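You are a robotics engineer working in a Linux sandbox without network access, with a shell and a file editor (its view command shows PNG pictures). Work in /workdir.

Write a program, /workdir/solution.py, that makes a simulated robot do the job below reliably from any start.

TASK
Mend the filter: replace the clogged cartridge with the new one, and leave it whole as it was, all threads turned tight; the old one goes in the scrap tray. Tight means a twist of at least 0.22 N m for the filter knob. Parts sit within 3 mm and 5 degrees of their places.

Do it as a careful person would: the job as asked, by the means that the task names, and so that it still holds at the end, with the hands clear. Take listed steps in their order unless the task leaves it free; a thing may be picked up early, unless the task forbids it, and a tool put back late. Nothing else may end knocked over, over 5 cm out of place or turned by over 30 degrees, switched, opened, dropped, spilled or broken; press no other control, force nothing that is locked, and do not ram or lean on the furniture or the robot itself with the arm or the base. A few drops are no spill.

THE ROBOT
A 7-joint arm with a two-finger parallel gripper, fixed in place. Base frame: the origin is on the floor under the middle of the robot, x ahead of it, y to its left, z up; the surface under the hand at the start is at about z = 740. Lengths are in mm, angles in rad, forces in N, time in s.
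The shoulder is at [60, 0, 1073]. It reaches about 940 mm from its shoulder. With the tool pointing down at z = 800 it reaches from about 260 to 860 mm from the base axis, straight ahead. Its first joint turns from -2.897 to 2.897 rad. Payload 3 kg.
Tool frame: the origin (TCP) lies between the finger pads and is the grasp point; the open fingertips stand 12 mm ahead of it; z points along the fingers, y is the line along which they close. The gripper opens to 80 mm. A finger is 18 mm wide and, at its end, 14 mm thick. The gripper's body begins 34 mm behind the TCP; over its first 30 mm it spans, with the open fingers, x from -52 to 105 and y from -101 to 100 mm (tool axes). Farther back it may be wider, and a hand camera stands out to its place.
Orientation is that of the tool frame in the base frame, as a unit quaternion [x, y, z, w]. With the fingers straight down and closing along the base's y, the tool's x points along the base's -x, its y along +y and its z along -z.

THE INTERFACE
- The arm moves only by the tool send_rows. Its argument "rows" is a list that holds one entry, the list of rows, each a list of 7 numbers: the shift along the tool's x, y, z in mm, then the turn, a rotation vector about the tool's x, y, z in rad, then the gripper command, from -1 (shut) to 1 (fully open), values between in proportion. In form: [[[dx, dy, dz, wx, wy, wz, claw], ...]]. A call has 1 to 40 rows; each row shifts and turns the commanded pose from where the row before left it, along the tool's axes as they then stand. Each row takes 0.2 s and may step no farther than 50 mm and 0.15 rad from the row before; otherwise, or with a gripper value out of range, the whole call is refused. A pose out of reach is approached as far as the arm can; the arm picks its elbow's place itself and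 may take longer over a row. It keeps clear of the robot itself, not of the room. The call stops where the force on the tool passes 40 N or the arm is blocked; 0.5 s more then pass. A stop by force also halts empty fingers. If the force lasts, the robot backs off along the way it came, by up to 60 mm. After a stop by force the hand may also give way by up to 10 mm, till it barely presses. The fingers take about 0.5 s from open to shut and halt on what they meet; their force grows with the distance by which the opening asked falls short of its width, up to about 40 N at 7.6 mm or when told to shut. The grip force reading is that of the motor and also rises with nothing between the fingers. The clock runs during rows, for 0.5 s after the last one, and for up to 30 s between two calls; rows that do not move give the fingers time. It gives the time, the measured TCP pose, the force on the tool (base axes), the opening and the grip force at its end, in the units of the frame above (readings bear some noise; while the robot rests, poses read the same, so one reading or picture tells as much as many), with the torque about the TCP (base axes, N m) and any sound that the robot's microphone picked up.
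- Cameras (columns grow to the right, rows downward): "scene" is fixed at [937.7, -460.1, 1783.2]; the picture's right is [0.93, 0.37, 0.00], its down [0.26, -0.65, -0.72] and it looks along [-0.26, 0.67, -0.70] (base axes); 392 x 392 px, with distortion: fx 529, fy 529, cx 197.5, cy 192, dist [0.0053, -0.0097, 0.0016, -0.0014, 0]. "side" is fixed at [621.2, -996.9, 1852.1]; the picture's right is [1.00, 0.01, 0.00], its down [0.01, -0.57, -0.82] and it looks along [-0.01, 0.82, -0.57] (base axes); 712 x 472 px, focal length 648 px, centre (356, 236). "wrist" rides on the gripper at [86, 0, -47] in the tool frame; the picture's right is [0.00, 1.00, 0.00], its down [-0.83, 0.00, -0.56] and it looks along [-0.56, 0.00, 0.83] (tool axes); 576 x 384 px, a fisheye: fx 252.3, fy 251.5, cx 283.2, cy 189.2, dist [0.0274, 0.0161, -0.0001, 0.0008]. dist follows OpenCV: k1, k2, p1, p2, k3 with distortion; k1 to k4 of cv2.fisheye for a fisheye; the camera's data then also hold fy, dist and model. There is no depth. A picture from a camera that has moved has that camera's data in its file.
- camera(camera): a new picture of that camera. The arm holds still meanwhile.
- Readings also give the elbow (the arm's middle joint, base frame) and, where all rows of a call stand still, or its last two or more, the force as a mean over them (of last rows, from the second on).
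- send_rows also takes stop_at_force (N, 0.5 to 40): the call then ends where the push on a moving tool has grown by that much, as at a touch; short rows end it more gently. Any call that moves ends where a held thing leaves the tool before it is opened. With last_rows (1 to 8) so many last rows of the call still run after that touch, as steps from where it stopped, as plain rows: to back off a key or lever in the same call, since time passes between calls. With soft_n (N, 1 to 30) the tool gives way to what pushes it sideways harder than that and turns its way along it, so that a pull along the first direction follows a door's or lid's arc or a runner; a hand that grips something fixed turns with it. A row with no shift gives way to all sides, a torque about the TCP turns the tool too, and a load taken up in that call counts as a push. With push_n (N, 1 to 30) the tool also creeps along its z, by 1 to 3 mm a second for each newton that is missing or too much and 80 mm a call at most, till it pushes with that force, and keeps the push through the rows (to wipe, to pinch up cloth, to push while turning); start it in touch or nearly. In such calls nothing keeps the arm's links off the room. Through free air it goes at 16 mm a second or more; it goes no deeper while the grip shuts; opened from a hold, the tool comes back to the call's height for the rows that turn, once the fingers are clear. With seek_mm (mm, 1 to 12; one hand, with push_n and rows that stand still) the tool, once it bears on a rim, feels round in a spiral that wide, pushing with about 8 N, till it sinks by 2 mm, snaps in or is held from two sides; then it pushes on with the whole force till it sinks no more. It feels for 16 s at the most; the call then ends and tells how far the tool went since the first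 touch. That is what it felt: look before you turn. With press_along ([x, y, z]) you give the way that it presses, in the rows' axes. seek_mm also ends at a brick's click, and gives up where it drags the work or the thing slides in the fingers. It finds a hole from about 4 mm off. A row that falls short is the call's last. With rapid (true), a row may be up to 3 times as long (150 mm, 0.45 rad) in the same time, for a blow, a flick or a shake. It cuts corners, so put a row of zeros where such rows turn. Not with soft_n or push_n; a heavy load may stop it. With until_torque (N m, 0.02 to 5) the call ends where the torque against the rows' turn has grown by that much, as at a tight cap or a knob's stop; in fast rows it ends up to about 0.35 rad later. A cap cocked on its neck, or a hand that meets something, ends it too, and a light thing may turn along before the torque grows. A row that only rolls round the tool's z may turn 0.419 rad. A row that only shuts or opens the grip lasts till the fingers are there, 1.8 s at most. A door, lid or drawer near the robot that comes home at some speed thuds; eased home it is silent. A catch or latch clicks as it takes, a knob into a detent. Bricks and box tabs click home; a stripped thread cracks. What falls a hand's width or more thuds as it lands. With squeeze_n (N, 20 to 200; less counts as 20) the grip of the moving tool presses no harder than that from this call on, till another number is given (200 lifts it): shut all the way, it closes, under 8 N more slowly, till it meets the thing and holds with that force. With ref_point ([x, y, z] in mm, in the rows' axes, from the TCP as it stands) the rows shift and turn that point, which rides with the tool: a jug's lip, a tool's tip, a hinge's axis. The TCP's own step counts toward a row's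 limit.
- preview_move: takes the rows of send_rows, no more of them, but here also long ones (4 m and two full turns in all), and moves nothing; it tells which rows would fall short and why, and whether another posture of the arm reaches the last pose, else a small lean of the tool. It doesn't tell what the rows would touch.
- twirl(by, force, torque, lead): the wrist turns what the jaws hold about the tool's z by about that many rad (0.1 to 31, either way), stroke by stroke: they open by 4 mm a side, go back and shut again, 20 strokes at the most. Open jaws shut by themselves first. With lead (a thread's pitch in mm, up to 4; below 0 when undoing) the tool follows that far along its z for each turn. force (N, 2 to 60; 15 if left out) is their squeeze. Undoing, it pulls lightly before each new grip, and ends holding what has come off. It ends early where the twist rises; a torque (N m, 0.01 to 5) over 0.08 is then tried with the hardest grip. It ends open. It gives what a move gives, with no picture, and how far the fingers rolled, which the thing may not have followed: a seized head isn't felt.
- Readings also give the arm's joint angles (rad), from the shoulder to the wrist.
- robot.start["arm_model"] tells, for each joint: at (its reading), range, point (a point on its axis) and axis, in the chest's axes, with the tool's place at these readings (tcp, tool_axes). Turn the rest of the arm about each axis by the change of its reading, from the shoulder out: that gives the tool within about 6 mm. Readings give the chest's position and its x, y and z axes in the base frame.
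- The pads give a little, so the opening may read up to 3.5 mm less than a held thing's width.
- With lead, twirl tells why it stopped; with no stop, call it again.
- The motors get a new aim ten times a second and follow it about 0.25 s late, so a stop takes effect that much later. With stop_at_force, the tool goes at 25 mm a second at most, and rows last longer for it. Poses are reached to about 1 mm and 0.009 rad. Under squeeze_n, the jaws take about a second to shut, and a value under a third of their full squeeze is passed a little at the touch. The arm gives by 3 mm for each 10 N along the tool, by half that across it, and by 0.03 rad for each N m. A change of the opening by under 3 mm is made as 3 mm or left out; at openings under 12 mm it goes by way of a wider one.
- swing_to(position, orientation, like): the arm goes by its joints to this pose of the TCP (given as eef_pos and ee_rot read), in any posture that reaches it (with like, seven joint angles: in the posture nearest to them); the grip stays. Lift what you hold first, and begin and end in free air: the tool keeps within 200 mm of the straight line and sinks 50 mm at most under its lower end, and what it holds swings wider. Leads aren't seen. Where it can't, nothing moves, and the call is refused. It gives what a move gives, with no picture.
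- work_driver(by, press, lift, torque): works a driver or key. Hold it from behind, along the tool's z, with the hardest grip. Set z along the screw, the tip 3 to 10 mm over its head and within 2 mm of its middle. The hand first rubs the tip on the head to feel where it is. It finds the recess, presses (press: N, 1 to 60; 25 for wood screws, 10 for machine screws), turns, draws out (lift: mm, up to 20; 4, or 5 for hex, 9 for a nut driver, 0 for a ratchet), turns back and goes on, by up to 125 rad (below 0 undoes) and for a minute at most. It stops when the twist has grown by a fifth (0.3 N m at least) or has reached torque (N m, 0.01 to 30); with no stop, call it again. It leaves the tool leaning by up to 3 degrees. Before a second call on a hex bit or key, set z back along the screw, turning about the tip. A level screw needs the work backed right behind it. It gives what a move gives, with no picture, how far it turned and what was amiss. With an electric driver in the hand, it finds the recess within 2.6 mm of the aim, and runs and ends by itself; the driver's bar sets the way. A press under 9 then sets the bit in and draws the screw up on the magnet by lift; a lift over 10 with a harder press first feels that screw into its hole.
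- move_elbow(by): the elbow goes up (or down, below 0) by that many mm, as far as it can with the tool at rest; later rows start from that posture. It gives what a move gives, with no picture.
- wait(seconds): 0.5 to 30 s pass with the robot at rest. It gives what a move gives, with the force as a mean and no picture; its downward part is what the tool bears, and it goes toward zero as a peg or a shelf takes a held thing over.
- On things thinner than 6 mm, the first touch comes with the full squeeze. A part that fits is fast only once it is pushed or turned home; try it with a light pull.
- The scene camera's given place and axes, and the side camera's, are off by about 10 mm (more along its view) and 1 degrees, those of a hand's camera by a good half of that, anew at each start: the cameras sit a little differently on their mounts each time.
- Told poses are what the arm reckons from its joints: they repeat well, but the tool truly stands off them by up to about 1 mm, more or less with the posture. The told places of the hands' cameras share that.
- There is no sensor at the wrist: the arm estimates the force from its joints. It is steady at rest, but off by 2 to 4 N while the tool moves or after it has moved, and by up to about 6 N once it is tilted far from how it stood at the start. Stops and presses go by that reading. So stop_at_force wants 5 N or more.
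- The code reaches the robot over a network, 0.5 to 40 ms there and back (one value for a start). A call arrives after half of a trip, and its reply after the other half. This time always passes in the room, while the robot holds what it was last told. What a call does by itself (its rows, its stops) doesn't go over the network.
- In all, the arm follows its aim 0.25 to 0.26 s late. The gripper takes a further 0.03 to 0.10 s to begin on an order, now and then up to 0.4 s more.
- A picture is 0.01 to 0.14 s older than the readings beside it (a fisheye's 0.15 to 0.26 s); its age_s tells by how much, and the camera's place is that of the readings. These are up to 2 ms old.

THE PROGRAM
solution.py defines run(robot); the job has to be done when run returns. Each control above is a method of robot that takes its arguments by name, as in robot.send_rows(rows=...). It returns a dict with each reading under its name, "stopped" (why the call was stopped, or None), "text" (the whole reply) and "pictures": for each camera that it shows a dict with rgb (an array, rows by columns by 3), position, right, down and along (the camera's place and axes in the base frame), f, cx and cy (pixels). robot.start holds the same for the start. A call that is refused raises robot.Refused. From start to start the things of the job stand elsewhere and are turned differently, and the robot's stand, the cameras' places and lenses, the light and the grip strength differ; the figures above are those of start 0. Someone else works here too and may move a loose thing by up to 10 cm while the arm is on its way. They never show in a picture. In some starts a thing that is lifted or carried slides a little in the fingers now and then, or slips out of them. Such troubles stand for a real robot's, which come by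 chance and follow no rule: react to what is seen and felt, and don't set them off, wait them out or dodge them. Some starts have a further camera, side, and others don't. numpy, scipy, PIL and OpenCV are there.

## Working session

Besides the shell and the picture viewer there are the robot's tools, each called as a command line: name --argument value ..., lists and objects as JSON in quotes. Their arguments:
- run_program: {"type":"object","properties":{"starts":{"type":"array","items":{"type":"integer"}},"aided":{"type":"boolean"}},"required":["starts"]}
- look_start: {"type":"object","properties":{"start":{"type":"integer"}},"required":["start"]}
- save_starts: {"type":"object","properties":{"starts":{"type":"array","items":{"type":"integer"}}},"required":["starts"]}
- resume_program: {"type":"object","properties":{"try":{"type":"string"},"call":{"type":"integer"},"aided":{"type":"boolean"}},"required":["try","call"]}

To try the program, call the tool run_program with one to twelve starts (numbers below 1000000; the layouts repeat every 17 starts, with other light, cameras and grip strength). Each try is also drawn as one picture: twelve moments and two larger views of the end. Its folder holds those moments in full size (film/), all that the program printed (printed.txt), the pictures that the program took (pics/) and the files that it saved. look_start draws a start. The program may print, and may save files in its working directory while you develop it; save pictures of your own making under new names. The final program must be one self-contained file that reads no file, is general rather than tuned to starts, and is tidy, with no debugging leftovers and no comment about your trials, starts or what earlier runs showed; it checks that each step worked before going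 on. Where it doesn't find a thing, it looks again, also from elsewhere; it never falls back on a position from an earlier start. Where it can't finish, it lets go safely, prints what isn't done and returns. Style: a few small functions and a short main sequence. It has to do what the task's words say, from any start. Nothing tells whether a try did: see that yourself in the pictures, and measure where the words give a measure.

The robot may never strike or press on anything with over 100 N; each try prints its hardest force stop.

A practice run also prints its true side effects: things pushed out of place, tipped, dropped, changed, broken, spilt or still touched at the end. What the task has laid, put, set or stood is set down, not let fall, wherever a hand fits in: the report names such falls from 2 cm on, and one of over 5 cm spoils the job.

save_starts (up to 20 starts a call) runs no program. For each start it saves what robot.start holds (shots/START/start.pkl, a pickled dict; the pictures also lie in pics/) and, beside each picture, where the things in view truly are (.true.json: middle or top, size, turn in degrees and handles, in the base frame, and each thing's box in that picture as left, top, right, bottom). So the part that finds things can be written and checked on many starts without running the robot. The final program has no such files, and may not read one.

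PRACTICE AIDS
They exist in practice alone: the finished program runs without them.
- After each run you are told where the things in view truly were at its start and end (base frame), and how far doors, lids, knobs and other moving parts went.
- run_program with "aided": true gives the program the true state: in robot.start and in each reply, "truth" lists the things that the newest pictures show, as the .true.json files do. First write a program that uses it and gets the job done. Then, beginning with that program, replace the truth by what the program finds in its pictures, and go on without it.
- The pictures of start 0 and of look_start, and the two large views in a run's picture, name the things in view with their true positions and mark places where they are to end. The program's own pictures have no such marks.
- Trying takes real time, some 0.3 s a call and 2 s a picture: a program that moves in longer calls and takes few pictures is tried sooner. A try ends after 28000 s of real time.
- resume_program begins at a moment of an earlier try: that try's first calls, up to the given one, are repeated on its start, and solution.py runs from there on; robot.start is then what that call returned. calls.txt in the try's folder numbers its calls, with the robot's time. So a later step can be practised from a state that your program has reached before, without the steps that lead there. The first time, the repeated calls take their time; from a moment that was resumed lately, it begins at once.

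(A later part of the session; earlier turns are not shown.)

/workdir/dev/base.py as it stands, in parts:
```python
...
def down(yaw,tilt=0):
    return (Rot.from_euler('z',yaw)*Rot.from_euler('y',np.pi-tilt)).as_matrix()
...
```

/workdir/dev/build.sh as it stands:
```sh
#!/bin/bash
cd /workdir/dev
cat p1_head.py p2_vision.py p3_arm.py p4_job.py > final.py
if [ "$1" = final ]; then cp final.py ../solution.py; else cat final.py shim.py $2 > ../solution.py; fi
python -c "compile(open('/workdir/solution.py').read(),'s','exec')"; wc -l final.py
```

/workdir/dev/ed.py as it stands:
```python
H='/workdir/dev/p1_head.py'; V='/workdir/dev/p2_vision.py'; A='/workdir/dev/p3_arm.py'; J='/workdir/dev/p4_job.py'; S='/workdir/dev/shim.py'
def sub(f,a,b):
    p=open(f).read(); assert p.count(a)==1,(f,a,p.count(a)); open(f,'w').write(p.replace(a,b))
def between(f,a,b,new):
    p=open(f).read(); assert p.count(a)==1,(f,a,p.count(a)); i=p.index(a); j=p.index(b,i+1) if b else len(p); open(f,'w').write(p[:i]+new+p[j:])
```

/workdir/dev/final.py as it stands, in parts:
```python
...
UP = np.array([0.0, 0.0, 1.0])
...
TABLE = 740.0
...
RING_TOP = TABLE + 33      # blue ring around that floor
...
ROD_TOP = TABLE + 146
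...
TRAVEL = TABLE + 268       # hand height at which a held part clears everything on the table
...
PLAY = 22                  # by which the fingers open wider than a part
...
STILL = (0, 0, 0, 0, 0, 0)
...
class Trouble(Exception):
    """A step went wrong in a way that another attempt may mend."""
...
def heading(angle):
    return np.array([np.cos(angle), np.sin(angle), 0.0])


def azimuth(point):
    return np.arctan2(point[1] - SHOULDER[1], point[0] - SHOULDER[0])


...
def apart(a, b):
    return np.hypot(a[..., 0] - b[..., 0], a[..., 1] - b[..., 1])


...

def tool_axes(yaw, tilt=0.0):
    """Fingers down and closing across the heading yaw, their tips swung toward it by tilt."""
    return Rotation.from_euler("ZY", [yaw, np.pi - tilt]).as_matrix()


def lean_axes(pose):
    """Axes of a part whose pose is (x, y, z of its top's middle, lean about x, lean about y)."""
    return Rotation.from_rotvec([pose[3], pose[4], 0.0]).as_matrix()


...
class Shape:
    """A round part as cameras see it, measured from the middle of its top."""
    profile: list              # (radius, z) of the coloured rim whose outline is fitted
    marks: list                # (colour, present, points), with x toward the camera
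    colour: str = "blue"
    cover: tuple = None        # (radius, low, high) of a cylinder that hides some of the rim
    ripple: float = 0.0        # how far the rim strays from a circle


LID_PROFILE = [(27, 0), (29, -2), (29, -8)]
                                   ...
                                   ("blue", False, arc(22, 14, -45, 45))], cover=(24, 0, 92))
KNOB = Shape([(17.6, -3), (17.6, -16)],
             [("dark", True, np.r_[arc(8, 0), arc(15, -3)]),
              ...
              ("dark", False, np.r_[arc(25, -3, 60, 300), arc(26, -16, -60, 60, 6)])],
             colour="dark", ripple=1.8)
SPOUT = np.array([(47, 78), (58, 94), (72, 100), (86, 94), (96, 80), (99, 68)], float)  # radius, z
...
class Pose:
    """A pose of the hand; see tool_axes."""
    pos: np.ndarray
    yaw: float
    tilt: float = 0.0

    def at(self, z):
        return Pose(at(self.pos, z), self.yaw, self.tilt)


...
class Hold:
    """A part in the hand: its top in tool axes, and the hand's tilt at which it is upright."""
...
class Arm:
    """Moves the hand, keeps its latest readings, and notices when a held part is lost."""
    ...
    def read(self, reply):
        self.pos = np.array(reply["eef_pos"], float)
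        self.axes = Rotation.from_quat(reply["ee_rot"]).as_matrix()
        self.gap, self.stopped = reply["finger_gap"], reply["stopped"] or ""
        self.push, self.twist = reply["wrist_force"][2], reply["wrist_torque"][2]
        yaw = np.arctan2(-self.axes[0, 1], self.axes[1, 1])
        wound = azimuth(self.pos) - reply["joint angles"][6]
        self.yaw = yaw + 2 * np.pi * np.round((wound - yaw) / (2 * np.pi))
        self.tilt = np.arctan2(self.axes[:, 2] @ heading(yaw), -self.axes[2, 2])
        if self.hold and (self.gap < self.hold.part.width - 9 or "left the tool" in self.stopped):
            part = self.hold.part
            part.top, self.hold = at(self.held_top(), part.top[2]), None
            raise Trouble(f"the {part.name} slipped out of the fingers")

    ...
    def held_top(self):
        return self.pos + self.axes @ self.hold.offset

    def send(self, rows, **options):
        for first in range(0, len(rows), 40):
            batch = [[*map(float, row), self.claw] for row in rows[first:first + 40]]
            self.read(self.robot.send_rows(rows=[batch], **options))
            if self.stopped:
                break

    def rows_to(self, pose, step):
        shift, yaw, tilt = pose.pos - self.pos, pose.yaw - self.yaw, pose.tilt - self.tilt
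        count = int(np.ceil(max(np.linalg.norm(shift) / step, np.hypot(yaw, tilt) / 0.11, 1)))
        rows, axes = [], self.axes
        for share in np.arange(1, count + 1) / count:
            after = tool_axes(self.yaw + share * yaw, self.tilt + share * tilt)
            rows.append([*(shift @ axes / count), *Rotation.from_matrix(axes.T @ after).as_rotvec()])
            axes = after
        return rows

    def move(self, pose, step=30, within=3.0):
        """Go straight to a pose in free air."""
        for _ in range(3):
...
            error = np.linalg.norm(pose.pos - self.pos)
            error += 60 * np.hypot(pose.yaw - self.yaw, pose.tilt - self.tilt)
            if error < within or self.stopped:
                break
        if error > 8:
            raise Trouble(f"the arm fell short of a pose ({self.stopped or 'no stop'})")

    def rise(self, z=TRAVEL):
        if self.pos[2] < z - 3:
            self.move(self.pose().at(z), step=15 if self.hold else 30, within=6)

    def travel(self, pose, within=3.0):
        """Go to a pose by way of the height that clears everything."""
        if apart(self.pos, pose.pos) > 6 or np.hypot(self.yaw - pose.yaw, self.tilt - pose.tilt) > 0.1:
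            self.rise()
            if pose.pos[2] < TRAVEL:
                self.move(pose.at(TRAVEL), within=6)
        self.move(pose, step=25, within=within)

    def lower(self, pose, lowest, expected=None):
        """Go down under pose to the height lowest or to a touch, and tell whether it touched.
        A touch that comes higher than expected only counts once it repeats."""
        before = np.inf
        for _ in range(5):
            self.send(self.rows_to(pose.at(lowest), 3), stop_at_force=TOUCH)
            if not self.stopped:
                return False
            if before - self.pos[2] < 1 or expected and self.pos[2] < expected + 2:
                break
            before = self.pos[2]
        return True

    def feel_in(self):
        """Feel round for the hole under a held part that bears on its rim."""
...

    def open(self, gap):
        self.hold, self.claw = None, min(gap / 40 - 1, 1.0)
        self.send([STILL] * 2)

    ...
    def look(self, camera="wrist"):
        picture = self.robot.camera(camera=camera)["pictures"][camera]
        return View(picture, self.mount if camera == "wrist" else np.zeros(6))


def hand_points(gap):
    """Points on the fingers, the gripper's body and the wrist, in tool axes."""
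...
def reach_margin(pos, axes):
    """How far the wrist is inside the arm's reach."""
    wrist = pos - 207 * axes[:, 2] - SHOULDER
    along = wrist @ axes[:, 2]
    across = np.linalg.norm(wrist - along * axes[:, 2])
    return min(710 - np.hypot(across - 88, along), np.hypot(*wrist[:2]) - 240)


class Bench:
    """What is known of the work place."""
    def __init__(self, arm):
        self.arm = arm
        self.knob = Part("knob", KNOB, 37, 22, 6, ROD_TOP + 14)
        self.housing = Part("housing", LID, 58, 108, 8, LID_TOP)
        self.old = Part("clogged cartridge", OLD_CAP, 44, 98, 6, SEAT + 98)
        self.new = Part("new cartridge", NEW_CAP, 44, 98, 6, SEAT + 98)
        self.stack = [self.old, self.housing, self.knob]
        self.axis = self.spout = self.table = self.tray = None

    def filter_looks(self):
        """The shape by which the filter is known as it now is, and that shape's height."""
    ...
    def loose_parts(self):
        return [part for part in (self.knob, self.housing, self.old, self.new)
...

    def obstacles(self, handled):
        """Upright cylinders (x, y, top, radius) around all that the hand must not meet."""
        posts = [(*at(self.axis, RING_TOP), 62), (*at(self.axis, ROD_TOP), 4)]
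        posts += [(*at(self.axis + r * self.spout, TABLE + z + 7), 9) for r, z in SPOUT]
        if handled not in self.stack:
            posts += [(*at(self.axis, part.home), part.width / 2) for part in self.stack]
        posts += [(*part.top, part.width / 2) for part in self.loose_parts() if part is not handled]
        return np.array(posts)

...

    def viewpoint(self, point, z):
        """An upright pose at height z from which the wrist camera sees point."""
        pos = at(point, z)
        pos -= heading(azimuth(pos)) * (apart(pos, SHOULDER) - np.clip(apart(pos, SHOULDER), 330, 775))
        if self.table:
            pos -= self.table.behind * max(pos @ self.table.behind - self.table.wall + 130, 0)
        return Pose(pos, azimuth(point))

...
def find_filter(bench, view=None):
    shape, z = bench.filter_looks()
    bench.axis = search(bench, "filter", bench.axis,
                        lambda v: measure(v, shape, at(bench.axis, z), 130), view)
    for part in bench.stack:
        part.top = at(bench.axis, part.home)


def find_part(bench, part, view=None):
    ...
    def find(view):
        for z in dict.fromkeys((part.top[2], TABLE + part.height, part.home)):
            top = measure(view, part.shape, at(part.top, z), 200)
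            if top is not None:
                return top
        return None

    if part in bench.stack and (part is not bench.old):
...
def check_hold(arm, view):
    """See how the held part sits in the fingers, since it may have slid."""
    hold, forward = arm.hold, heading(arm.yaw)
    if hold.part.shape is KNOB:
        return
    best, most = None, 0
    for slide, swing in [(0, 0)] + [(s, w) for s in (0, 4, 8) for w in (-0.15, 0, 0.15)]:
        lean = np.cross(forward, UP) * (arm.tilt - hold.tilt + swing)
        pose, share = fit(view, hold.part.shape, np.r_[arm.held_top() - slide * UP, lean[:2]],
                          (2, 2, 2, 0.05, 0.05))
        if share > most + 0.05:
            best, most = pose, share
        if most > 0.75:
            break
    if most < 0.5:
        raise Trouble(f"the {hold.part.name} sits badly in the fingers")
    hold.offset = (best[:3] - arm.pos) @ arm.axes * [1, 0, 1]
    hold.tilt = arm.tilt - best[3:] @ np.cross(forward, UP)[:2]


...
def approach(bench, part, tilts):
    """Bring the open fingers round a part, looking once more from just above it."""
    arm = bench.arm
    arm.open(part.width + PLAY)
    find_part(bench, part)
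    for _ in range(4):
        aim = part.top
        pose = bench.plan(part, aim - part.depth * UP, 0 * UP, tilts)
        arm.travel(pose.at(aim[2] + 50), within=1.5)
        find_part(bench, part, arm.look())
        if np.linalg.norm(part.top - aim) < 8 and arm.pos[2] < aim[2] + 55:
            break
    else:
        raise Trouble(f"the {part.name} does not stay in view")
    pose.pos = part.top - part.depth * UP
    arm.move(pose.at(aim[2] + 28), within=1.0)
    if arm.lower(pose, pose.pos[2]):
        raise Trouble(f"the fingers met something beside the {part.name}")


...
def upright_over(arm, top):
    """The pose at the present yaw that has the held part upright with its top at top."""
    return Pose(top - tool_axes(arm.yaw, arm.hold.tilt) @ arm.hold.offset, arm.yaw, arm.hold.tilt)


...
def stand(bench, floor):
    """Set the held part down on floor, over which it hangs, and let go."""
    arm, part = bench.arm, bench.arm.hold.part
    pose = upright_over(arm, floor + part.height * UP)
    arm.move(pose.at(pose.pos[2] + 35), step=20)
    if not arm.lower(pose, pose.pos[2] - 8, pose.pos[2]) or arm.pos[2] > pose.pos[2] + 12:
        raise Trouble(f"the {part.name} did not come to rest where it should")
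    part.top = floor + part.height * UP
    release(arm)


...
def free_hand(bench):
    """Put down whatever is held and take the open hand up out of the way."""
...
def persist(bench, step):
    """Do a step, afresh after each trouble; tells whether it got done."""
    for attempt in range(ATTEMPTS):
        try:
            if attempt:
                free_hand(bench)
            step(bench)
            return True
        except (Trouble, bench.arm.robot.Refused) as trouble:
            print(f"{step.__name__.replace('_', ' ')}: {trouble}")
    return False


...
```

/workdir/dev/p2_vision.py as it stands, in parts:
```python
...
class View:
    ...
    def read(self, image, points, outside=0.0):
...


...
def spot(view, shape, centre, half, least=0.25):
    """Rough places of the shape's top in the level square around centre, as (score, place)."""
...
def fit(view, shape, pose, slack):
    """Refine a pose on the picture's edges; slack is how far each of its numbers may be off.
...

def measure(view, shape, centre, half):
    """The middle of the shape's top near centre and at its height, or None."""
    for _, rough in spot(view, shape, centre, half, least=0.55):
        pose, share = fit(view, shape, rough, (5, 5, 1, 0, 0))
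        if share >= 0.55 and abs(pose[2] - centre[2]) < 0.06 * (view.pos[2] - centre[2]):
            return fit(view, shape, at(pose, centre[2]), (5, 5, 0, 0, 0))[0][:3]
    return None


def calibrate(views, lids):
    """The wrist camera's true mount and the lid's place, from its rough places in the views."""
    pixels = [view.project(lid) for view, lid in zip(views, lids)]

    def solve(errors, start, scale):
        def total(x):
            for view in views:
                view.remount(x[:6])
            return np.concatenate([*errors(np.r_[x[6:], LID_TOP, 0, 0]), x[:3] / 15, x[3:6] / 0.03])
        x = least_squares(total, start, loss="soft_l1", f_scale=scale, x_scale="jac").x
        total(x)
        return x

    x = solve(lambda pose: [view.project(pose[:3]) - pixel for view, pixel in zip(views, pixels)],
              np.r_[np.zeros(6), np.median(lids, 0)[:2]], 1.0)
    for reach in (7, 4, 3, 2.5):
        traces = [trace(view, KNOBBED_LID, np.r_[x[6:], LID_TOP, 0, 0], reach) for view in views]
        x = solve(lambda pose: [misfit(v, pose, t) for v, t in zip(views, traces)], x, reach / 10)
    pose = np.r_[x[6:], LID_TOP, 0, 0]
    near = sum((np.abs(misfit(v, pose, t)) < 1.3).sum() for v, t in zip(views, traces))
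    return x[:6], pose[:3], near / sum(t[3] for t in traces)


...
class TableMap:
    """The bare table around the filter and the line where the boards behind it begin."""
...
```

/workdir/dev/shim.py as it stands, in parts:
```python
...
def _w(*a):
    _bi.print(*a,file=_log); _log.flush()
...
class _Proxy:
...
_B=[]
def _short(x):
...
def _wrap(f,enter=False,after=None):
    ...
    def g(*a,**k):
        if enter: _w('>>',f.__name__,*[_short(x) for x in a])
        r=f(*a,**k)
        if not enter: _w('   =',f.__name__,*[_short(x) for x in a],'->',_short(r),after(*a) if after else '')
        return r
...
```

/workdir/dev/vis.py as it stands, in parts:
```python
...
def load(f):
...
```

```bash
cd /workdir; python - <<'EOF'
exec(open('/workdir/dev/ed.py').read())
between(H,'def tool_axes(','def lean_axes','''def lean_of(yaw, tilt):
    """The rotation vector that swings downward fingertips by tilt toward the heading yaw."""
    return tilt * np.cross(heading(yaw), UP)


def tool_axes(yaw, lean):
    """Fingers down and closing across the heading yaw, then turned by the rotation vector lean."""
    return (Rotation.from_rotvec(lean) * Rotation.from_euler("ZY", [yaw, np.pi])).as_matrix()


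def lean_toward(direction):
    """The level rotation vector that turns UP into direction."""
    pivot = np.cross(UP, direction)
    return pivot / (np.linalg.norm(pivot) + 1e-9) * np.arctan2(np.linalg.norm(pivot), direction[2])


''')
sub(H,'KNOB = Shape([(17.6, -3), (17.6, -16)],','KNOB = Shape([(17.6, -3), (17.6, -14.5)],')
sub(H,'''    def at(self, z):
        return Pose(at(self.pos, z), self.yaw, self.tilt)
''','''    @property
    def lean(self):
        return lean_of(self.yaw, self.tilt)

    @property
    def axes(self):
        return tool_axes(self.yaw, self.lean)

    def at(self, z):
        return Pose(at(self.pos, z), self.yaw, self.tilt)
''')
sub(H,'A pose of the hand; see tool_axes.','A pose of the hand; see tool_axes and lean_of.')
between(V,'def measure(','def calibrate','''def measure(view, shape, centre, half):
    """The middle of the shape's top near centre and at its height, or None."""
    for _, rough in spot(view, shape, centre, half, least=0.55):
        pose, share = fit(view, shape, rough, (5, 5, 0 if shape.ripple else 1, 0, 0))
        if share >= shape.least and abs(pose[2] - centre[2]) < 0.06 * (view.pos[2] - centre[2]):
            return fit(view, shape, at(pose, centre[2]), (5, 5, 0, 0, 0))[0][:3]
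    return None


''')
sub(H,'''    ripple: float = 0.0        # how far the rim strays from a circle
''','''    ripple: float = 0.0        # how far the rim strays from a circle
    least: float = 0.55        # share of the outline that has to be seen
''')
sub(H,'colour="dark", ripple=1.8)','colour="dark", ripple=1.8, least=0.8)')
between(A,'        yaw = np.arctan2(-self.axes[0, 1]','        if self.hold and','''        self.lean = lean_toward(-self.axes[:, 2])
        left = Rotation.from_rotvec(-self.lean).apply(self.axes[:, 1])
        yaw = np.arctan2(-left[0], left[1])
        wound = azimuth(self.pos) - reply["joint angles"][6]
        self.yaw = yaw + 2 * np.pi * np.round((wound - yaw) / (2 * np.pi))
        self.tilt = self.lean @ lean_of(yaw, 1)
''')
between(A,'    def rows_to(','    def rise(','''    def turn_to(self, pose):
        return np.hypot(pose.yaw - self.yaw, np.linalg.norm(pose.lean - self.lean))

    def rows_to(self, pose, step):
        shift, yaw, lean = pose.pos - self.pos, pose.yaw - self.yaw, pose.lean - self.lean
        count = int(np.ceil(max(np.linalg.norm(shift) / step, self.turn_to(pose) / 0.1, 1)))
        rows, axes = [], self.axes
        for share in np.arange(1, count + 1) / count:
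            after = tool_axes(self.yaw + share * yaw, self.lean + share * lean)
            rows.append([*(shift @ axes / count), *Rotation.from_matrix(axes.T @ after).as_rotvec()])
            axes = after
        return rows

    def move(self, pose, step=30, within=3.0):
        """Go straight to a pose in free air."""
        for _ in range(3):
            self.send(self.rows_to(pose, step) + [STILL] * 3)
            error = np.linalg.norm(pose.pos - self.pos) + 60 * self.turn_to(pose)
            if error < within or self.stopped:
                break
        if error > 8:
            raise Trouble(f"the arm fell short of a pose ({self.stopped or 'out of reach'})")

''')
between(A,'    def travel(','    def lower(','''    def travel(self, pose):
        """Go to a pose by way of the height that clears everything, and feel the way down."""
        if apart(self.pos, pose.pos) > 6 or self.turn_to(pose) > 0.1:
            self.rise()
            if pose.pos[2] < TRAVEL:
                self.move(pose.at(TRAVEL), within=6)
        if pose.pos[2] < self.pos[2] - 10 and self.lower(pose, pose.pos[2], step=5):
            raise Trouble("the hand met something on its way down")
        self.move(pose)

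''')
sub(A,'def lower(self, pose, lowest, expected=None):','def lower(self, pose, lowest, expected=None, step=3):')
sub(A,'self.rows_to(pose.at(lowest), 3)','self.rows_to(pose.at(lowest), step)')
sub(A,'''        self.send([STILL] * 4, push_n=8, seek_mm=5, press_along=(-UP @ self.axes).tolist())
''','''        self.send([STILL] * 4, push_n=8, seek_mm=5, press_along=(-UP @ self.axes).tolist())
        return "it sank" in self.stopped
''')
sub(A,'"""Feel round for the hole under a held part that bears on its rim."""','"""Feel round for the rod under a held part that bears on it; tells whether it went on."""')
between(A,'    def obstacles(','    def viewpoint(','''    def obstacles(self, handled, top):
        """Upright cylinders (x, y, top, radius) around all that the hand must not meet."""
        posts = [(*at(self.axis, RING_TOP), 62)]
        posts += [(*at(self.axis + r * self.spout, TABLE + z + 7), 9) for r, z in SPOUT]
        if apart(top, self.axis) > 12:
            posts += [(*at(self.axis, ROD_TOP), 4)]
            posts += [(*at(self.axis, part.home), part.width / 2) for part in self.stack]
        posts += [(*part.top, part.width / 2) for part in self.loose_parts() if part is not handled]
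        return np.array(posts)

    def plan(self, part, top, offset, tilts):
        """The most comfortable pose of the hand that has the tool's point offset at top.
        Only where nothing else fits may the hand overhang the foot of a board that leans away."""
        posts, hand = self.obstacles(part, top), hand_points(part.width + PLAY)
        best, least = None, np.inf
        for turn in np.radians(np.arange(-100, 196, 10)):
            for tilt in tilts:
                pose = Pose(top, azimuth(top) + turn, tilt)
                axes = pose.axes
                pose.pos = top - axes @ offset
                points = pose.pos + hand @ axes.T
                gaps = np.maximum(apart(points[:, None], posts) - posts[:, 3],
                                  points[:, 2:] - posts[:, 2])
                before, above = self.table.wall - points @ self.table.behind, points[:, 2] - TABLE
                room = min(gaps.min(), (before + 0.5 * above).min(), above.min() + 5,
                           *(reach_margin(pos, axes) + 10 for pos in (pose.pos, at(pose.pos, TRAVEL))))
                cost = (max(18 - room, 0) / 8 + np.clip(10 - before.min(), 0, 30) / 10
                        + abs(tilt) * (3 if tilt > 0 else 2) + abs(turn) / 8
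                        + self.random.random() * self.variety)
                if room > 5 and cost < least:
                    best, least = pose, cost
        if best is None:
            raise Trouble(f"there is no room for the hand with the {part.name}")
        return best

''')
sub(A,'''        self.axis = self.spout = self.table = self.tray = None
''','''        self.axis = self.spout = self.table = self.tray = None
        self.random, self.variety = np.random.default_rng(0), 0.0
''')
sub(J,'''            if attempt:
                free_hand(bench)
''','''            bench.variety = max(attempt - 1, 0)
            if attempt:
                free_hand(bench)
''')
sub(J,'arm.travel(pose.at(aim[2] + 50), within=1.5)','arm.travel(pose.at(aim[2] + 50))')
sub(J,'''    return Pose(top - tool_axes(arm.yaw, arm.hold.tilt) @ arm.hold.offset, arm.yaw, arm.hold.tilt)''','''    pose = Pose(top, arm.yaw, arm.hold.tilt)
    pose.pos = top - pose.axes @ arm.hold.offset
    return pose''')
sub(J,'''    arm.move(pose.at(pose.pos[2] + 35), step=20)
''','''    arm.travel(pose.at(pose.pos[2] + 20))
''')
sub(J,'''    hold, forward = arm.hold, heading(arm.yaw)
''','''    hold = arm.hold
''')
sub(J,'lean = np.cross(forward, UP) * (arm.tilt - hold.tilt + swing)','lean = lean_of(arm.yaw, arm.tilt - hold.tilt + swing)')
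sub(J,'best[3:] @ np.cross(forward, UP)[:2]','best[3:] @ lean_of(arm.yaw, 1)[:2]')
between(J,'''    for _ in range(3):
        arm.lower(pose, pose.pos[2] - 6''','''    part.top = at(bench.axis, part.home)
    bench.stack.append''','''    for _ in range(3):
        arm.lower(pose, pose.pos[2] - 6, pose.pos[2])
        if arm.held_top()[2] > part.home + 3:
            check_hold(arm, arm.look())
        if arm.held_top()[2] < part.home + 3:
            break
        if arm.feel_in() and part is bench.knob and arm.held_top()[2] < part.home + 10:
            break
        pose.pos = at(arm.pos, pose.pos[2])
    else:
        raise Trouble(f"the {part.name} does not go down on the rod")
''')
sub(J,'''        for z in dict.fromkeys((part.top[2], TABLE + part.height, part.home)):
            top = measure(view, part.shape, at(part.top, z), 200)
            if top is not None:
                return top
        return None
''','''        top = measure(view, part.shape, at(part.top, TABLE + part.height), 200)
        if top is None:
            top = measure(view, part.shape, at(bench.axis, part.home), 130 if part in bench.stack else 12)
        return top
''')
sub(S,"if enter: _w('>>',f.__name__,*[_short(x) for x in a])","if enter: _w('>>',f.__name__,*[_short(x) for x in a]); _dump()")
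sub(S,"_B=[]\n","""_B=[]
def _dump():
    b=_B[0]; parts={k:getattr(b,k) for k in ('knob','housing','old','new')}; name=lambda p:[k for k,v in parts.items() if v is p][0]; h=b.arm.hold
    _pk.dump(dict(parts={k:{a:x for a,x in p.__dict__.items() if a!='shape'} for k,p in parts.items()},stack=[name(p) for p in b.stack],axis=b.axis,spout=b.spout,tray=b.tray,
        table=b.table and b.table.__dict__,mount=b.arm.mount,claw=b.arm.claw,hold=h and (name(h.part),h.offset,h.tilt)),open('state%03d.st'%b.arm.robot.n,'wb'))
def _restore(robot,f):
    d=_pk.load(open(f,'rb')); b=Bench(Arm(_Proxy(robot)))
    for k,p in d['parts'].items(): getattr(b,k).__dict__.update(p)
    b.stack=[getattr(b,k) for k in d['stack']]; b.axis,b.spout,b.tray=d['axis'],d['spout'],d['tray']
    b.table=TableMap.__new__(TableMap); b.table.__dict__.update(d['table']); b.arm.mount=d['mount']; b.arm.claw=d['claw']
    if d['hold']: b.arm.hold=Hold(getattr(b,d['hold'][0]),*d['hold'][1:])
    return b
""")
EOF
dev/build.sh; grep -A12 "plan . knob.*900" runs/012_start8/log.txt | cut -c1-170 | tail -9;  grep -A22 "plan . knob.*900" runs/012_start8/log.txt | cut -c1-170 | tail -10
```

```text
986 final.py
   = check_hold . . -> None offset [ 0.22 -0.   -6.8 ] tilt -0.2
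  #145 send 6r [-0.2 -0.1 70.6] c-1.00  t436.5 [810.6, 193.6, 937.3] F [-0.5, -0.3, -0.1] Tz 0.01 gap 35.8  
  #146 camera wrist
     TRUE N[809.0, 194.0, 813.0] y-129.0 t0 H[809.0, 194.0, 818.0] y-41.0 t0 K[808.0, 193.0, 933.0] y122.0 t0 O[656.0, 320.0, 793.0] y-32.0 t0 T[653.0, 317.0, 752.0] y-34
   = measure . LID [810.03 193.68 872.  ] 130 -> [809.88 193.77 872.  ] 
  #147 send 5r [ 0.4  0.4 26.1] c-1.00  t438.2 [810.5, 194.2, 911.4] F [-1.4, 2.2, 0.3] Tz 0.2 gap 35.8  
  #148 send 9r [ 0.5 -0.3 24.2] c-1.00 {'stop_at_force': 7} t440.2 [810.7, 194.1, 900.2] F [-1.6, 1.9, -0.8] Tz 0.15 gap 35.8 STOP stopped in row 8: touch 
  #149 send 5r [ 0.7 -0.1 13. ] c-1.00 {'stop_at_force': 7} t441.6 [811.1, 194.3, 898.7] F [2.5, 1.7, -0.4] Tz -0.04 gap 35.8 STOP stopped in row 4: touch 
  #150 send 4r [ 1.1 -0.2 11.5] c-1.00 {'stop_at_force': 7} t443.0 [811.0, 193.7, 893.6] F [4.9, 1.6, -1.3] Tz 0.14 gap 35.6 STOP stopped in row 4: touch 
  #151 send 2r [0. 0. 0.] c0.48  t444.5 [810.6, 193.4, 893.5] F [-0.3, -0.5, -0.8] Tz 0.05 gap 58.8  
  #152 send 6r [  0.5  -0.  -45. ] c0.48  t446.3 [808.9, 193.2, 938.8] F [-0.2, 0.0, -0.2] Tz -0.05 gap 58.8  
>> screw_knob_down .
  #153 send 2r [0. 0. 0.] c0.48  t447.2 [808.9, 193.2, 938.7] F [-0.2, 0.0, -0.2] Tz -0.05 gap 58.8  
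  #154 send 6r [ -0.6   0.3 -69.3] c0.48  t448.9 [809.9, 193.9, 1008.4] F [-2.5, -1.8, -0.7] Tz 0.14 gap 58.8  
  #155 camera wrist
     TRUE N[809.0, 193.0, 813.0] y-130.0 t0 H[809.0, 194.0, 818.0] y-41.0 t0 K[809.0, 193.0, 889.0] y123.0 t0 O[656.0, 320.0, 793.0] y-32.0 t0 T[653.0, 317.0, 752.0] y-34
   = measure . KNOBBED_LID [809.88 193.77 872.  ] 130 -> [810.   192.91 872.  ] 
   = plan . knob [810.   192.91 894.  ] [0. 0. 0.] . -> Pose([810.  192.9 894. ] yaw-az 0 tilt 0) 
  #156 send 6r [ 0.2 -1.  58.4] c0.48  t450.8 [809.9, 193.0, 949.6] F [-1.4, -0.3, -2.5] Tz 0.11 gap 58.8  
```

run_program --starts '[1,2,14,5,6,7,10,11,12,15,16,17]' --aided true

```text
start 1: the program ran to its end; ended at 731 s after 207 calls; force stops 0; side effects: none; picture: runs/013_start1/film.png
truly, at the start (base frame, mm): cartridge middle [588.0, 543.0, 789.0], turned 37.0 degrees; clear filter housing middle [385.0, 548.0, 818.0], turned -45.0 degrees; filter knob middle [385.0, 548.0, 883.0], turned -45.0 degrees; clogged cartridge middle [385.0, 548.0, 813.0], turned -45.0 degrees; scrap tray top [144.0, 606.0, 744.0], turned -21.0 degrees; scrap tray middle [144.0, 606.0, 752.0], turned -21.0 degrees
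truly, at the end (base frame, mm): cartridge middle [387.0, 548.0, 813.0], turned 30.0 degrees; clear filter housing middle [386.0, 547.0, 818.0], turned -45.0 degrees; filter knob middle [387.0, 548.0, 883.0], turned 104.0 degrees; clogged cartridge middle [146.0, 609.0, 793.0], turned -2.0 degrees; scrap tray top [144.0, 606.0, 744.0], turned -21.0 degrees; filter base middle [394.0, 543.0, 813.0], turned -46.0 degrees; filter leaflet middle [643.0, 692.0, 873.0], turned -45.0 degrees; scrap tray middle [144.0, 606.0, 752.0], turned -21.0 degrees; torch canister middle [587.0, 332.0, 775.0], turned -45.0 degrees; syrup caddy leaflet middle [404.0, 934.0, 873.0], turned 135.0 degrees
The filter has its new cartridge and is closed tight; the old one is in the tray.

start 2: the program ran to its end; ended at 726 s after 196 calls; force stops 0; side effects: none; picture: runs/013_start2/film.png
truly, at the start (base frame, mm): cartridge middle [648.0, -582.0, 789.0], turned 177.0 degrees; clear filter housing middle [610.0, -435.0, 818.0], turned -90.0 degrees; filter knob middle [610.0, -435.0, 883.0], turned -90.0 degrees; clogged cartridge middle [610.0, -435.0, 813.0], turned -90.0 degrees; scrap tray top [508.0, -151.0, 744.0], turned -74.0 degrees; scrap tray middle [508.0, -151.0, 752.0], turned -74.0 degrees
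truly, at the end (base frame, mm): cartridge middle [610.0, -436.0, 813.0], turned 42.0 degrees; clear filter housing middle [610.0, -435.0, 818.0], turned -92.0 degrees; filter knob middle [610.0, -435.0, 883.0], turned 75.0 degrees; clogged cartridge middle [512.0, -147.0, 793.0], turned -70.0 degrees; scrap tray top [508.0, -151.0, 744.0], turned -74.0 degrees; filter base middle [611.0, -444.0, 813.0], turned -90.0 degrees; filter leaflet middle [894.0, -515.0, 873.0], turned -90.0 degrees; torch canister middle [600.0, -730.0, 775.0], turned -90.0 degrees; scrap tray middle [508.0, -151.0, 752.0], turned -74.0 degrees; syrup caddy leaflet middle [896.0, -175.0, 873.0], turned 90.0 degrees
The filter has its new cartridge and is closed tight; the old one is in the tray.

start 14: the program ran to its end; ended at 737 s after 191 calls; force stops 0; side effects: none; picture: runs/013_start14/film.png
truly, at the start (base frame, mm): cartridge middle [550.0, 683.0, 789.0], turned -31.0 degrees; clear filter housing middle [385.0, 610.0, 818.0], turned 0.0 degrees; filter knob middle [385.0, 610.0, 883.0], turned 0.0 degrees; clogged cartridge middle [385.0, 610.0, 813.0], turned 0.0 degrees; scrap tray top [99.0, 563.0, 744.0], turned -23.0 degrees; scrap tray middle [99.0, 563.0, 752.0], turned -23.0 degrees
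truly, at the end (base frame, mm): cartridge middle [385.0, 610.0, 813.0], turned -44.0 degrees; clear filter housing middle [385.0, 610.0, 818.0], turned 0.0 degrees; filter knob middle [385.0, 610.0, 883.0], turned 154.0 degrees; clogged cartridge middle [101.0, 565.0, 793.0], turned 24.0 degrees; scrap tray top [99.0, 563.0, 744.0], turned -23.0 degrees; filter base middle [394.0, 612.0, 813.0], turned 0.0 degrees; filter leaflet middle [465.0, 894.0, 873.0], turned 0.0 degrees; torch canister middle [680.0, 600.0, 775.0], turned 0.0 degrees; scrap tray middle [99.0, 563.0, 752.0], turned -23.0 degrees; syrup caddy leaflet middle [125.0, 896.0, 873.0], turned -180.0 degrees
The filter has its new cartridge and is closed tight; the old one is in the tray.

start 5: the program ran to its end; ended at 693 s after 186 calls; force stops 0; side effects: none; picture: runs/013_start5/film.png
truly, at the start (base frame, mm): cartridge middle [817.0, 85.0, 789.0], turned -148.0 degrees; clear filter housing middle [739.0, 265.0, 818.0], turned -45.0 degrees; filter knob middle [739.0, 265.0, 883.0], turned -45.0 degrees; clogged cartridge middle [739.0, 265.0, 813.0], turned -45.0 degrees; scrap tray top [491.0, 385.0, 744.0], turned -29.0 degrees
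truly, at the end (base frame, mm): cartridge middle [739.0, 266.0, 813.0], turned -133.0 degrees; clear filter housing middle [738.0, 266.0, 818.0], turned -45.0 degrees; filter knob middle [739.0, 265.0, 883.0], turned 108.0 degrees; clogged cartridge middle [490.0, 389.0, 793.0], turned -25.0 degrees; scrap tray top [491.0, 385.0, 744.0], turned -29.0 degrees; filter base middle [746.0, 260.0, 813.0], turned -45.0 degrees; filter leaflet middle [996.0, 409.0, 873.0], turned -45.0 degrees; scrap tray middle [491.0, 385.0, 752.0], turned -29.0 degrees; torch canister middle [940.0, 49.0, 775.0], turned -45.0 degrees; syrup caddy leaflet middle [758.0, 651.0, 873.0], turned 135.0 degrees
The filter has its new cartridge and is closed tight; the old one is in the tray.

start 6: the program ran to its end; ended at 273 s after 67 calls; force stops 0; side effects: none; picture: runs/013_start6/film.png
truly, at the start (base frame, mm): cartridge middle [741.0, 55.0, 789.0], turned 23.0 degrees; clear filter housing middle [774.0, 230.0, 818.0], turned -45.0 degrees; filter knob middle [774.0, 230.0, 883.0], turned -45.0 degrees; clogged cartridge middle [774.0, 230.0, 813.0], turned -45.0 degrees; scrap tray top [596.0, 343.0, 744.0], turned -16.0 degrees
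truly, at the end (base frame, mm): cartridge middle [741.0, 55.0, 789.0], turned 23.0 degrees; clear filter housing middle [774.0, 230.0, 818.0], turned -45.0 degrees; filter knob middle [774.0, 230.0, 889.0], turned -23.0 degrees; clogged cartridge middle [774.0, 230.0, 813.0], turned -45.0 degrees; scrap tray top [596.0, 343.0, 744.0], turned -16.0 degrees; filter base middle [782.0, 225.0, 813.0], turned -45.0 degrees; scrap tray middle [596.0, 343.0, 752.0], turned -16.0 degrees; filter leaflet middle [1032.0, 374.0, 873.0], turned -45.0 degrees; torch canister middle [976.0, 14.0, 775.0], turned -45.0 degrees; syrup caddy leaflet middle [793.0, 616.0, 873.0], turned 135.0 degrees
take knob off: the knob slipped out of the fingers
take housing off: there is no room for the hand with the housing
take housing off: there is no room for the hand with the housing
take housing off: there is no room for the hand with the housing
take housing off: there is no room for the hand with the housing
take housing off: there is no room for the hand with the housing
take housing off: there is no room for the hand with the housing
Not done: take housing off, scrap old cartridge, fit new cartridge, put housing on, put knob on, screw knob down, tighten knob

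start 7: the program ran to its end; ended at 682 s after 186 calls; force stops 0; side effects: none; picture: runs/013_start7/film.png
truly, at the start (base frame, mm): cartridge middle [782.0, 172.0, 789.0], turned -85.0 degrees; clear filter housing middle [704.0, 300.0, 818.0], turned -45.0 degrees; filter knob middle [704.0, 300.0, 883.0], turned -45.0 degrees; clogged cartridge middle [704.0, 300.0, 813.0], turned -45.0 degrees; scrap tray top [555.0, 544.0, 744.0], turned -35.0 degrees
truly, at the end (base frame, mm): cartridge middle [703.0, 301.0, 813.0], turned -75.0 degrees; clear filter housing middle [703.0, 301.0, 818.0], turned -46.0 degrees; filter knob middle [703.0, 300.0, 883.0], turned 111.0 degrees; clogged cartridge middle [558.0, 548.0, 793.0], turned -23.0 degrees; scrap tray top [555.0, 544.0, 744.0], turned -35.0 degrees; filter base middle [711.0, 295.0, 813.0], turned -46.0 degrees; filter leaflet middle [961.0, 444.0, 873.0], turned -45.0 degrees; torch canister middle [905.0, 85.0, 775.0], turned -45.0 degrees; scrap tray middle [555.0, 544.0, 752.0], turned -35.0 degrees; syrup caddy leaflet middle [722.0, 687.0, 873.0], turned 135.0 degrees
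The filter has its new cartridge and is closed tight; the old one is in the tray.

start 10: the program ran to its end; ended at 726 s after 196 calls; force stops 0; side effects: none; picture: runs/013_start10/film.png
truly, at the start (base frame, mm): cartridge middle [866.0, 98.0, 789.0], turned -3.0 degrees; clear filter housing middle [704.0, 230.0, 818.0], turned -45.0 degrees; filter knob middle [704.0, 230.0, 883.0], turned -45.0 degrees; clogged cartridge middle [704.0, 230.0, 813.0], turned -45.0 degrees; scrap tray top [579.0, 479.0, 744.0], turned -72.0 degrees
truly, at the end (base frame, mm): cartridge middle [704.0, 232.0, 813.0], turned 8.0 degrees; clear filter housing middle [703.0, 232.0, 818.0], turned -47.0 degrees; filter knob middle [703.0, 232.0, 883.0], turned 106.0 degrees; clogged cartridge middle [580.0, 482.0, 793.0], turned -23.0 degrees; scrap tray top [579.0, 479.0, 744.0], turned -72.0 degrees; filter base middle [711.0, 226.0, 813.0], turned -47.0 degrees; filter leaflet middle [961.0, 374.0, 873.0], turned -45.0 degrees; torch canister middle [905.0, 14.0, 775.0], turned -45.0 degrees; scrap tray middle [579.0, 479.0, 752.0], turned -72.0 degrees; syrup caddy leaflet middle [722.0, 616.0, 873.0], turned 135.0 degrees
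The filter has its new cartridge and is closed tight; the old one is in the tray.

start 11: the program ran to its end; ended at 720 s after 199 calls; force stops 0; side effects: none; picture: runs/013_start11/film.png
truly, at the start (base frame, mm): cartridge middle [663.0, 149.0, 789.0], turned 57.0 degrees; clear filter housing middle [633.0, 300.0, 818.0], turned -45.0 degrees; filter knob middle [633.0, 300.0, 883.0], turned -45.0 degrees; clogged cartridge middle [633.0, 300.0, 813.0], turned -45.0 degrees; scrap tray top [509.0, 506.0, 744.0], turned -38.0 degrees
truly, at the end (base frame, mm): cartridge middle [633.0, 302.0, 813.0], turned 68.0 degrees; clear filter housing middle [634.0, 301.0, 818.0], turned -48.0 degrees; filter knob middle [633.0, 301.0, 883.0], turned 110.0 degrees; clogged cartridge middle [511.0, 509.0, 793.0], turned -24.0 degrees; scrap tray top [509.0, 506.0, 744.0], turned -38.0 degrees; filter base middle [641.0, 296.0, 813.0], turned -46.0 degrees; filter leaflet middle [890.0, 444.0, 873.0], turned -45.0 degrees; scrap tray middle [509.0, 506.0, 752.0], turned -38.0 degrees; torch canister middle [834.0, 85.0, 775.0], turned -45.0 degrees; syrup caddy leaflet middle [652.0, 687.0, 873.0], turned 135.0 degrees
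The filter has its new cartridge and is closed tight; the old one is in the tray.

start 12: the program ran to its end; ended at 700 s after 198 calls; force stops 0; side effects: none; picture: runs/013_start12/film.png
truly, at the start (base frame, mm): cartridge middle [654.0, 269.0, 789.0], turned -110.0 degrees; clear filter housing middle [527.0, 407.0, 818.0], turned -45.0 degrees; filter knob middle [527.0, 407.0, 883.0], turned -45.0 degrees; clogged cartridge middle [527.0, 407.0, 813.0], turned -45.0 degrees; scrap tray top [299.0, 520.0, 744.0], turned -31.0 degrees; scrap tray middle [299.0, 520.0, 752.0], turned -31.0 degrees; filter base middle [534.0, 401.0, 813.0], turned -45.0 degrees
truly, at the end (base frame, mm): cartridge middle [526.0, 406.0, 813.0], turned -95.0 degrees; clear filter housing middle [526.0, 405.0, 818.0], turned -46.0 degrees; filter knob middle [526.0, 405.0, 883.0], turned 115.0 degrees; clogged cartridge middle [302.0, 523.0, 793.0], turned -21.0 degrees; scrap tray top [299.0, 520.0, 744.0], turned -31.0 degrees; filter base middle [533.0, 400.0, 813.0], turned -47.0 degrees; filter leaflet middle [784.0, 551.0, 873.0], turned -45.0 degrees; scrap tray middle [299.0, 520.0, 752.0], turned -31.0 degrees; torch canister middle [728.0, 191.0, 775.0], turned -45.0 degrees; syrup caddy leaflet middle [545.0, 793.0, 873.0], turned 135.0 degrees
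The filter has its new cartridge and is closed tight; the old one is in the tray.

start 15: the program ran to its end; ended at 702 s after 200 calls; force stops 0; side effects: none; picture: runs/013_start15/film.png
truly, at the start (base frame, mm): cartridge middle [870.0, 131.0, 789.0], turned 92.0 degrees; clear filter housing middle [774.0, 230.0, 818.0], turned -45.0 degrees; filter knob middle [774.0, 230.0, 883.0], turned -45.0 degrees; clogged cartridge middle [774.0, 230.0, 813.0], turned -45.0 degrees; scrap tray top [556.0, 360.0, 744.0], turned -51.0 degrees
truly, at the end (base frame, mm): cartridge middle [771.0, 230.0, 813.0], turned 78.0 degrees; clear filter housing middle [771.0, 229.0, 818.0], turned -49.0 degrees; filter knob middle [771.0, 229.0, 883.0], turned 104.0 degrees; clogged cartridge middle [559.0, 362.0, 793.0], turned -26.0 degrees; scrap tray top [556.0, 360.0, 744.0], turned -51.0 degrees; filter base middle [779.0, 223.0, 813.0], turned -47.0 degrees; filter leaflet middle [1032.0, 374.0, 873.0], turned -45.0 degrees; scrap tray middle [556.0, 360.0, 752.0], turned -51.0 degrees; torch canister middle [976.0, 14.0, 775.0], turned -45.0 degrees; syrup caddy leaflet middle [793.0, 616.0, 873.0], turned 135.0 degrees
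The filter has its new cartridge and is closed tight; the old one is in the tray.

start 16: the program ran to its end; ended at 718 s after 196 calls; force stops 0; side effects: none; picture: runs/013_start16/film.png
truly, at the start (base frame, mm): cartridge middle [807.0, 124.0, 789.0], turned 22.0 degrees; clear filter housing middle [739.0, 265.0, 818.0], turned -45.0 degrees; filter knob middle [739.0, 265.0, 883.0], turned -45.0 degrees; clogged cartridge middle [739.0, 265.0, 813.0], turned -45.0 degrees; scrap tray top [496.0, 425.0, 744.0], turned -19.0 degrees; scrap tray middle [496.0, 425.0, 752.0], turned -19.0 degrees; filter base middle [747.0, 260.0, 813.0], turned -45.0 degrees
truly, at the end (base frame, mm): cartridge middle [739.0, 261.0, 813.0], turned 37.0 degrees; clear filter housing middle [739.0, 260.0, 818.0], turned -63.0 degrees; filter knob middle [739.0, 260.0, 883.0], turned 109.0 degrees; clogged cartridge middle [499.0, 428.0, 793.0], turned -22.0 degrees; scrap tray top [496.0, 425.0, 744.0], turned -19.0 degrees; filter base middle [747.0, 256.0, 813.0], turned -41.0 degrees; filter leaflet middle [996.0, 409.0, 873.0], turned -45.0 degrees; torch canister middle [940.0, 49.0, 775.0], turned -45.0 degrees; scrap tray middle [496.0, 425.0, 752.0], turned -19.0 degrees; syrup caddy leaflet middle [758.0, 651.0, 873.0], turned 135.0 degrees
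The filter has its new cartridge and is closed tight; the old one is in the tray.

start 17: the program ran to its end; ended at 700 s after 188 calls; force stops 0; side effects: none; picture: runs/013_start17/film.png
truly, at the start (base frame, mm): cartridge middle [816.0, 221.0, 789.0], turned -83.0 degrees; clear filter housing middle [704.0, 300.0, 818.0], turned -45.0 degrees; filter knob middle [704.0, 300.0, 883.0], turned -45.0 degrees; clogged cartridge middle [704.0, 300.0, 813.0], turned -45.0 degrees; scrap tray top [509.0, 391.0, 744.0], turned -55.0 degrees; scrap tray middle [509.0, 391.0, 752.0], turned -55.0 degrees
truly, at the end (base frame, mm): cartridge middle [703.0, 302.0, 813.0], turned -125.0 degrees; clear filter housing middle [704.0, 301.0, 818.0], turned -46.0 degrees; filter knob middle [704.0, 301.0, 883.0], turned 112.0 degrees; clogged cartridge middle [509.0, 397.0, 793.0], turned -30.0 degrees; scrap tray top [509.0, 391.0, 744.0], turned -55.0 degrees; filter base middle [711.0, 296.0, 813.0], turned -46.0 degrees; scrap tray middle [509.0, 391.0, 752.0], turned -55.0 degrees; filter leaflet middle [961.0, 444.0, 873.0], turned -45.0 degrees; torch canister middle [905.0, 85.0, 775.0], turned -45.0 degrees; syrup caddy leaflet middle [722.0, 687.0, 873.0], turned 135.0 degrees
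The filter has its new cartridge and is closed tight; the old one is in the tray.
```

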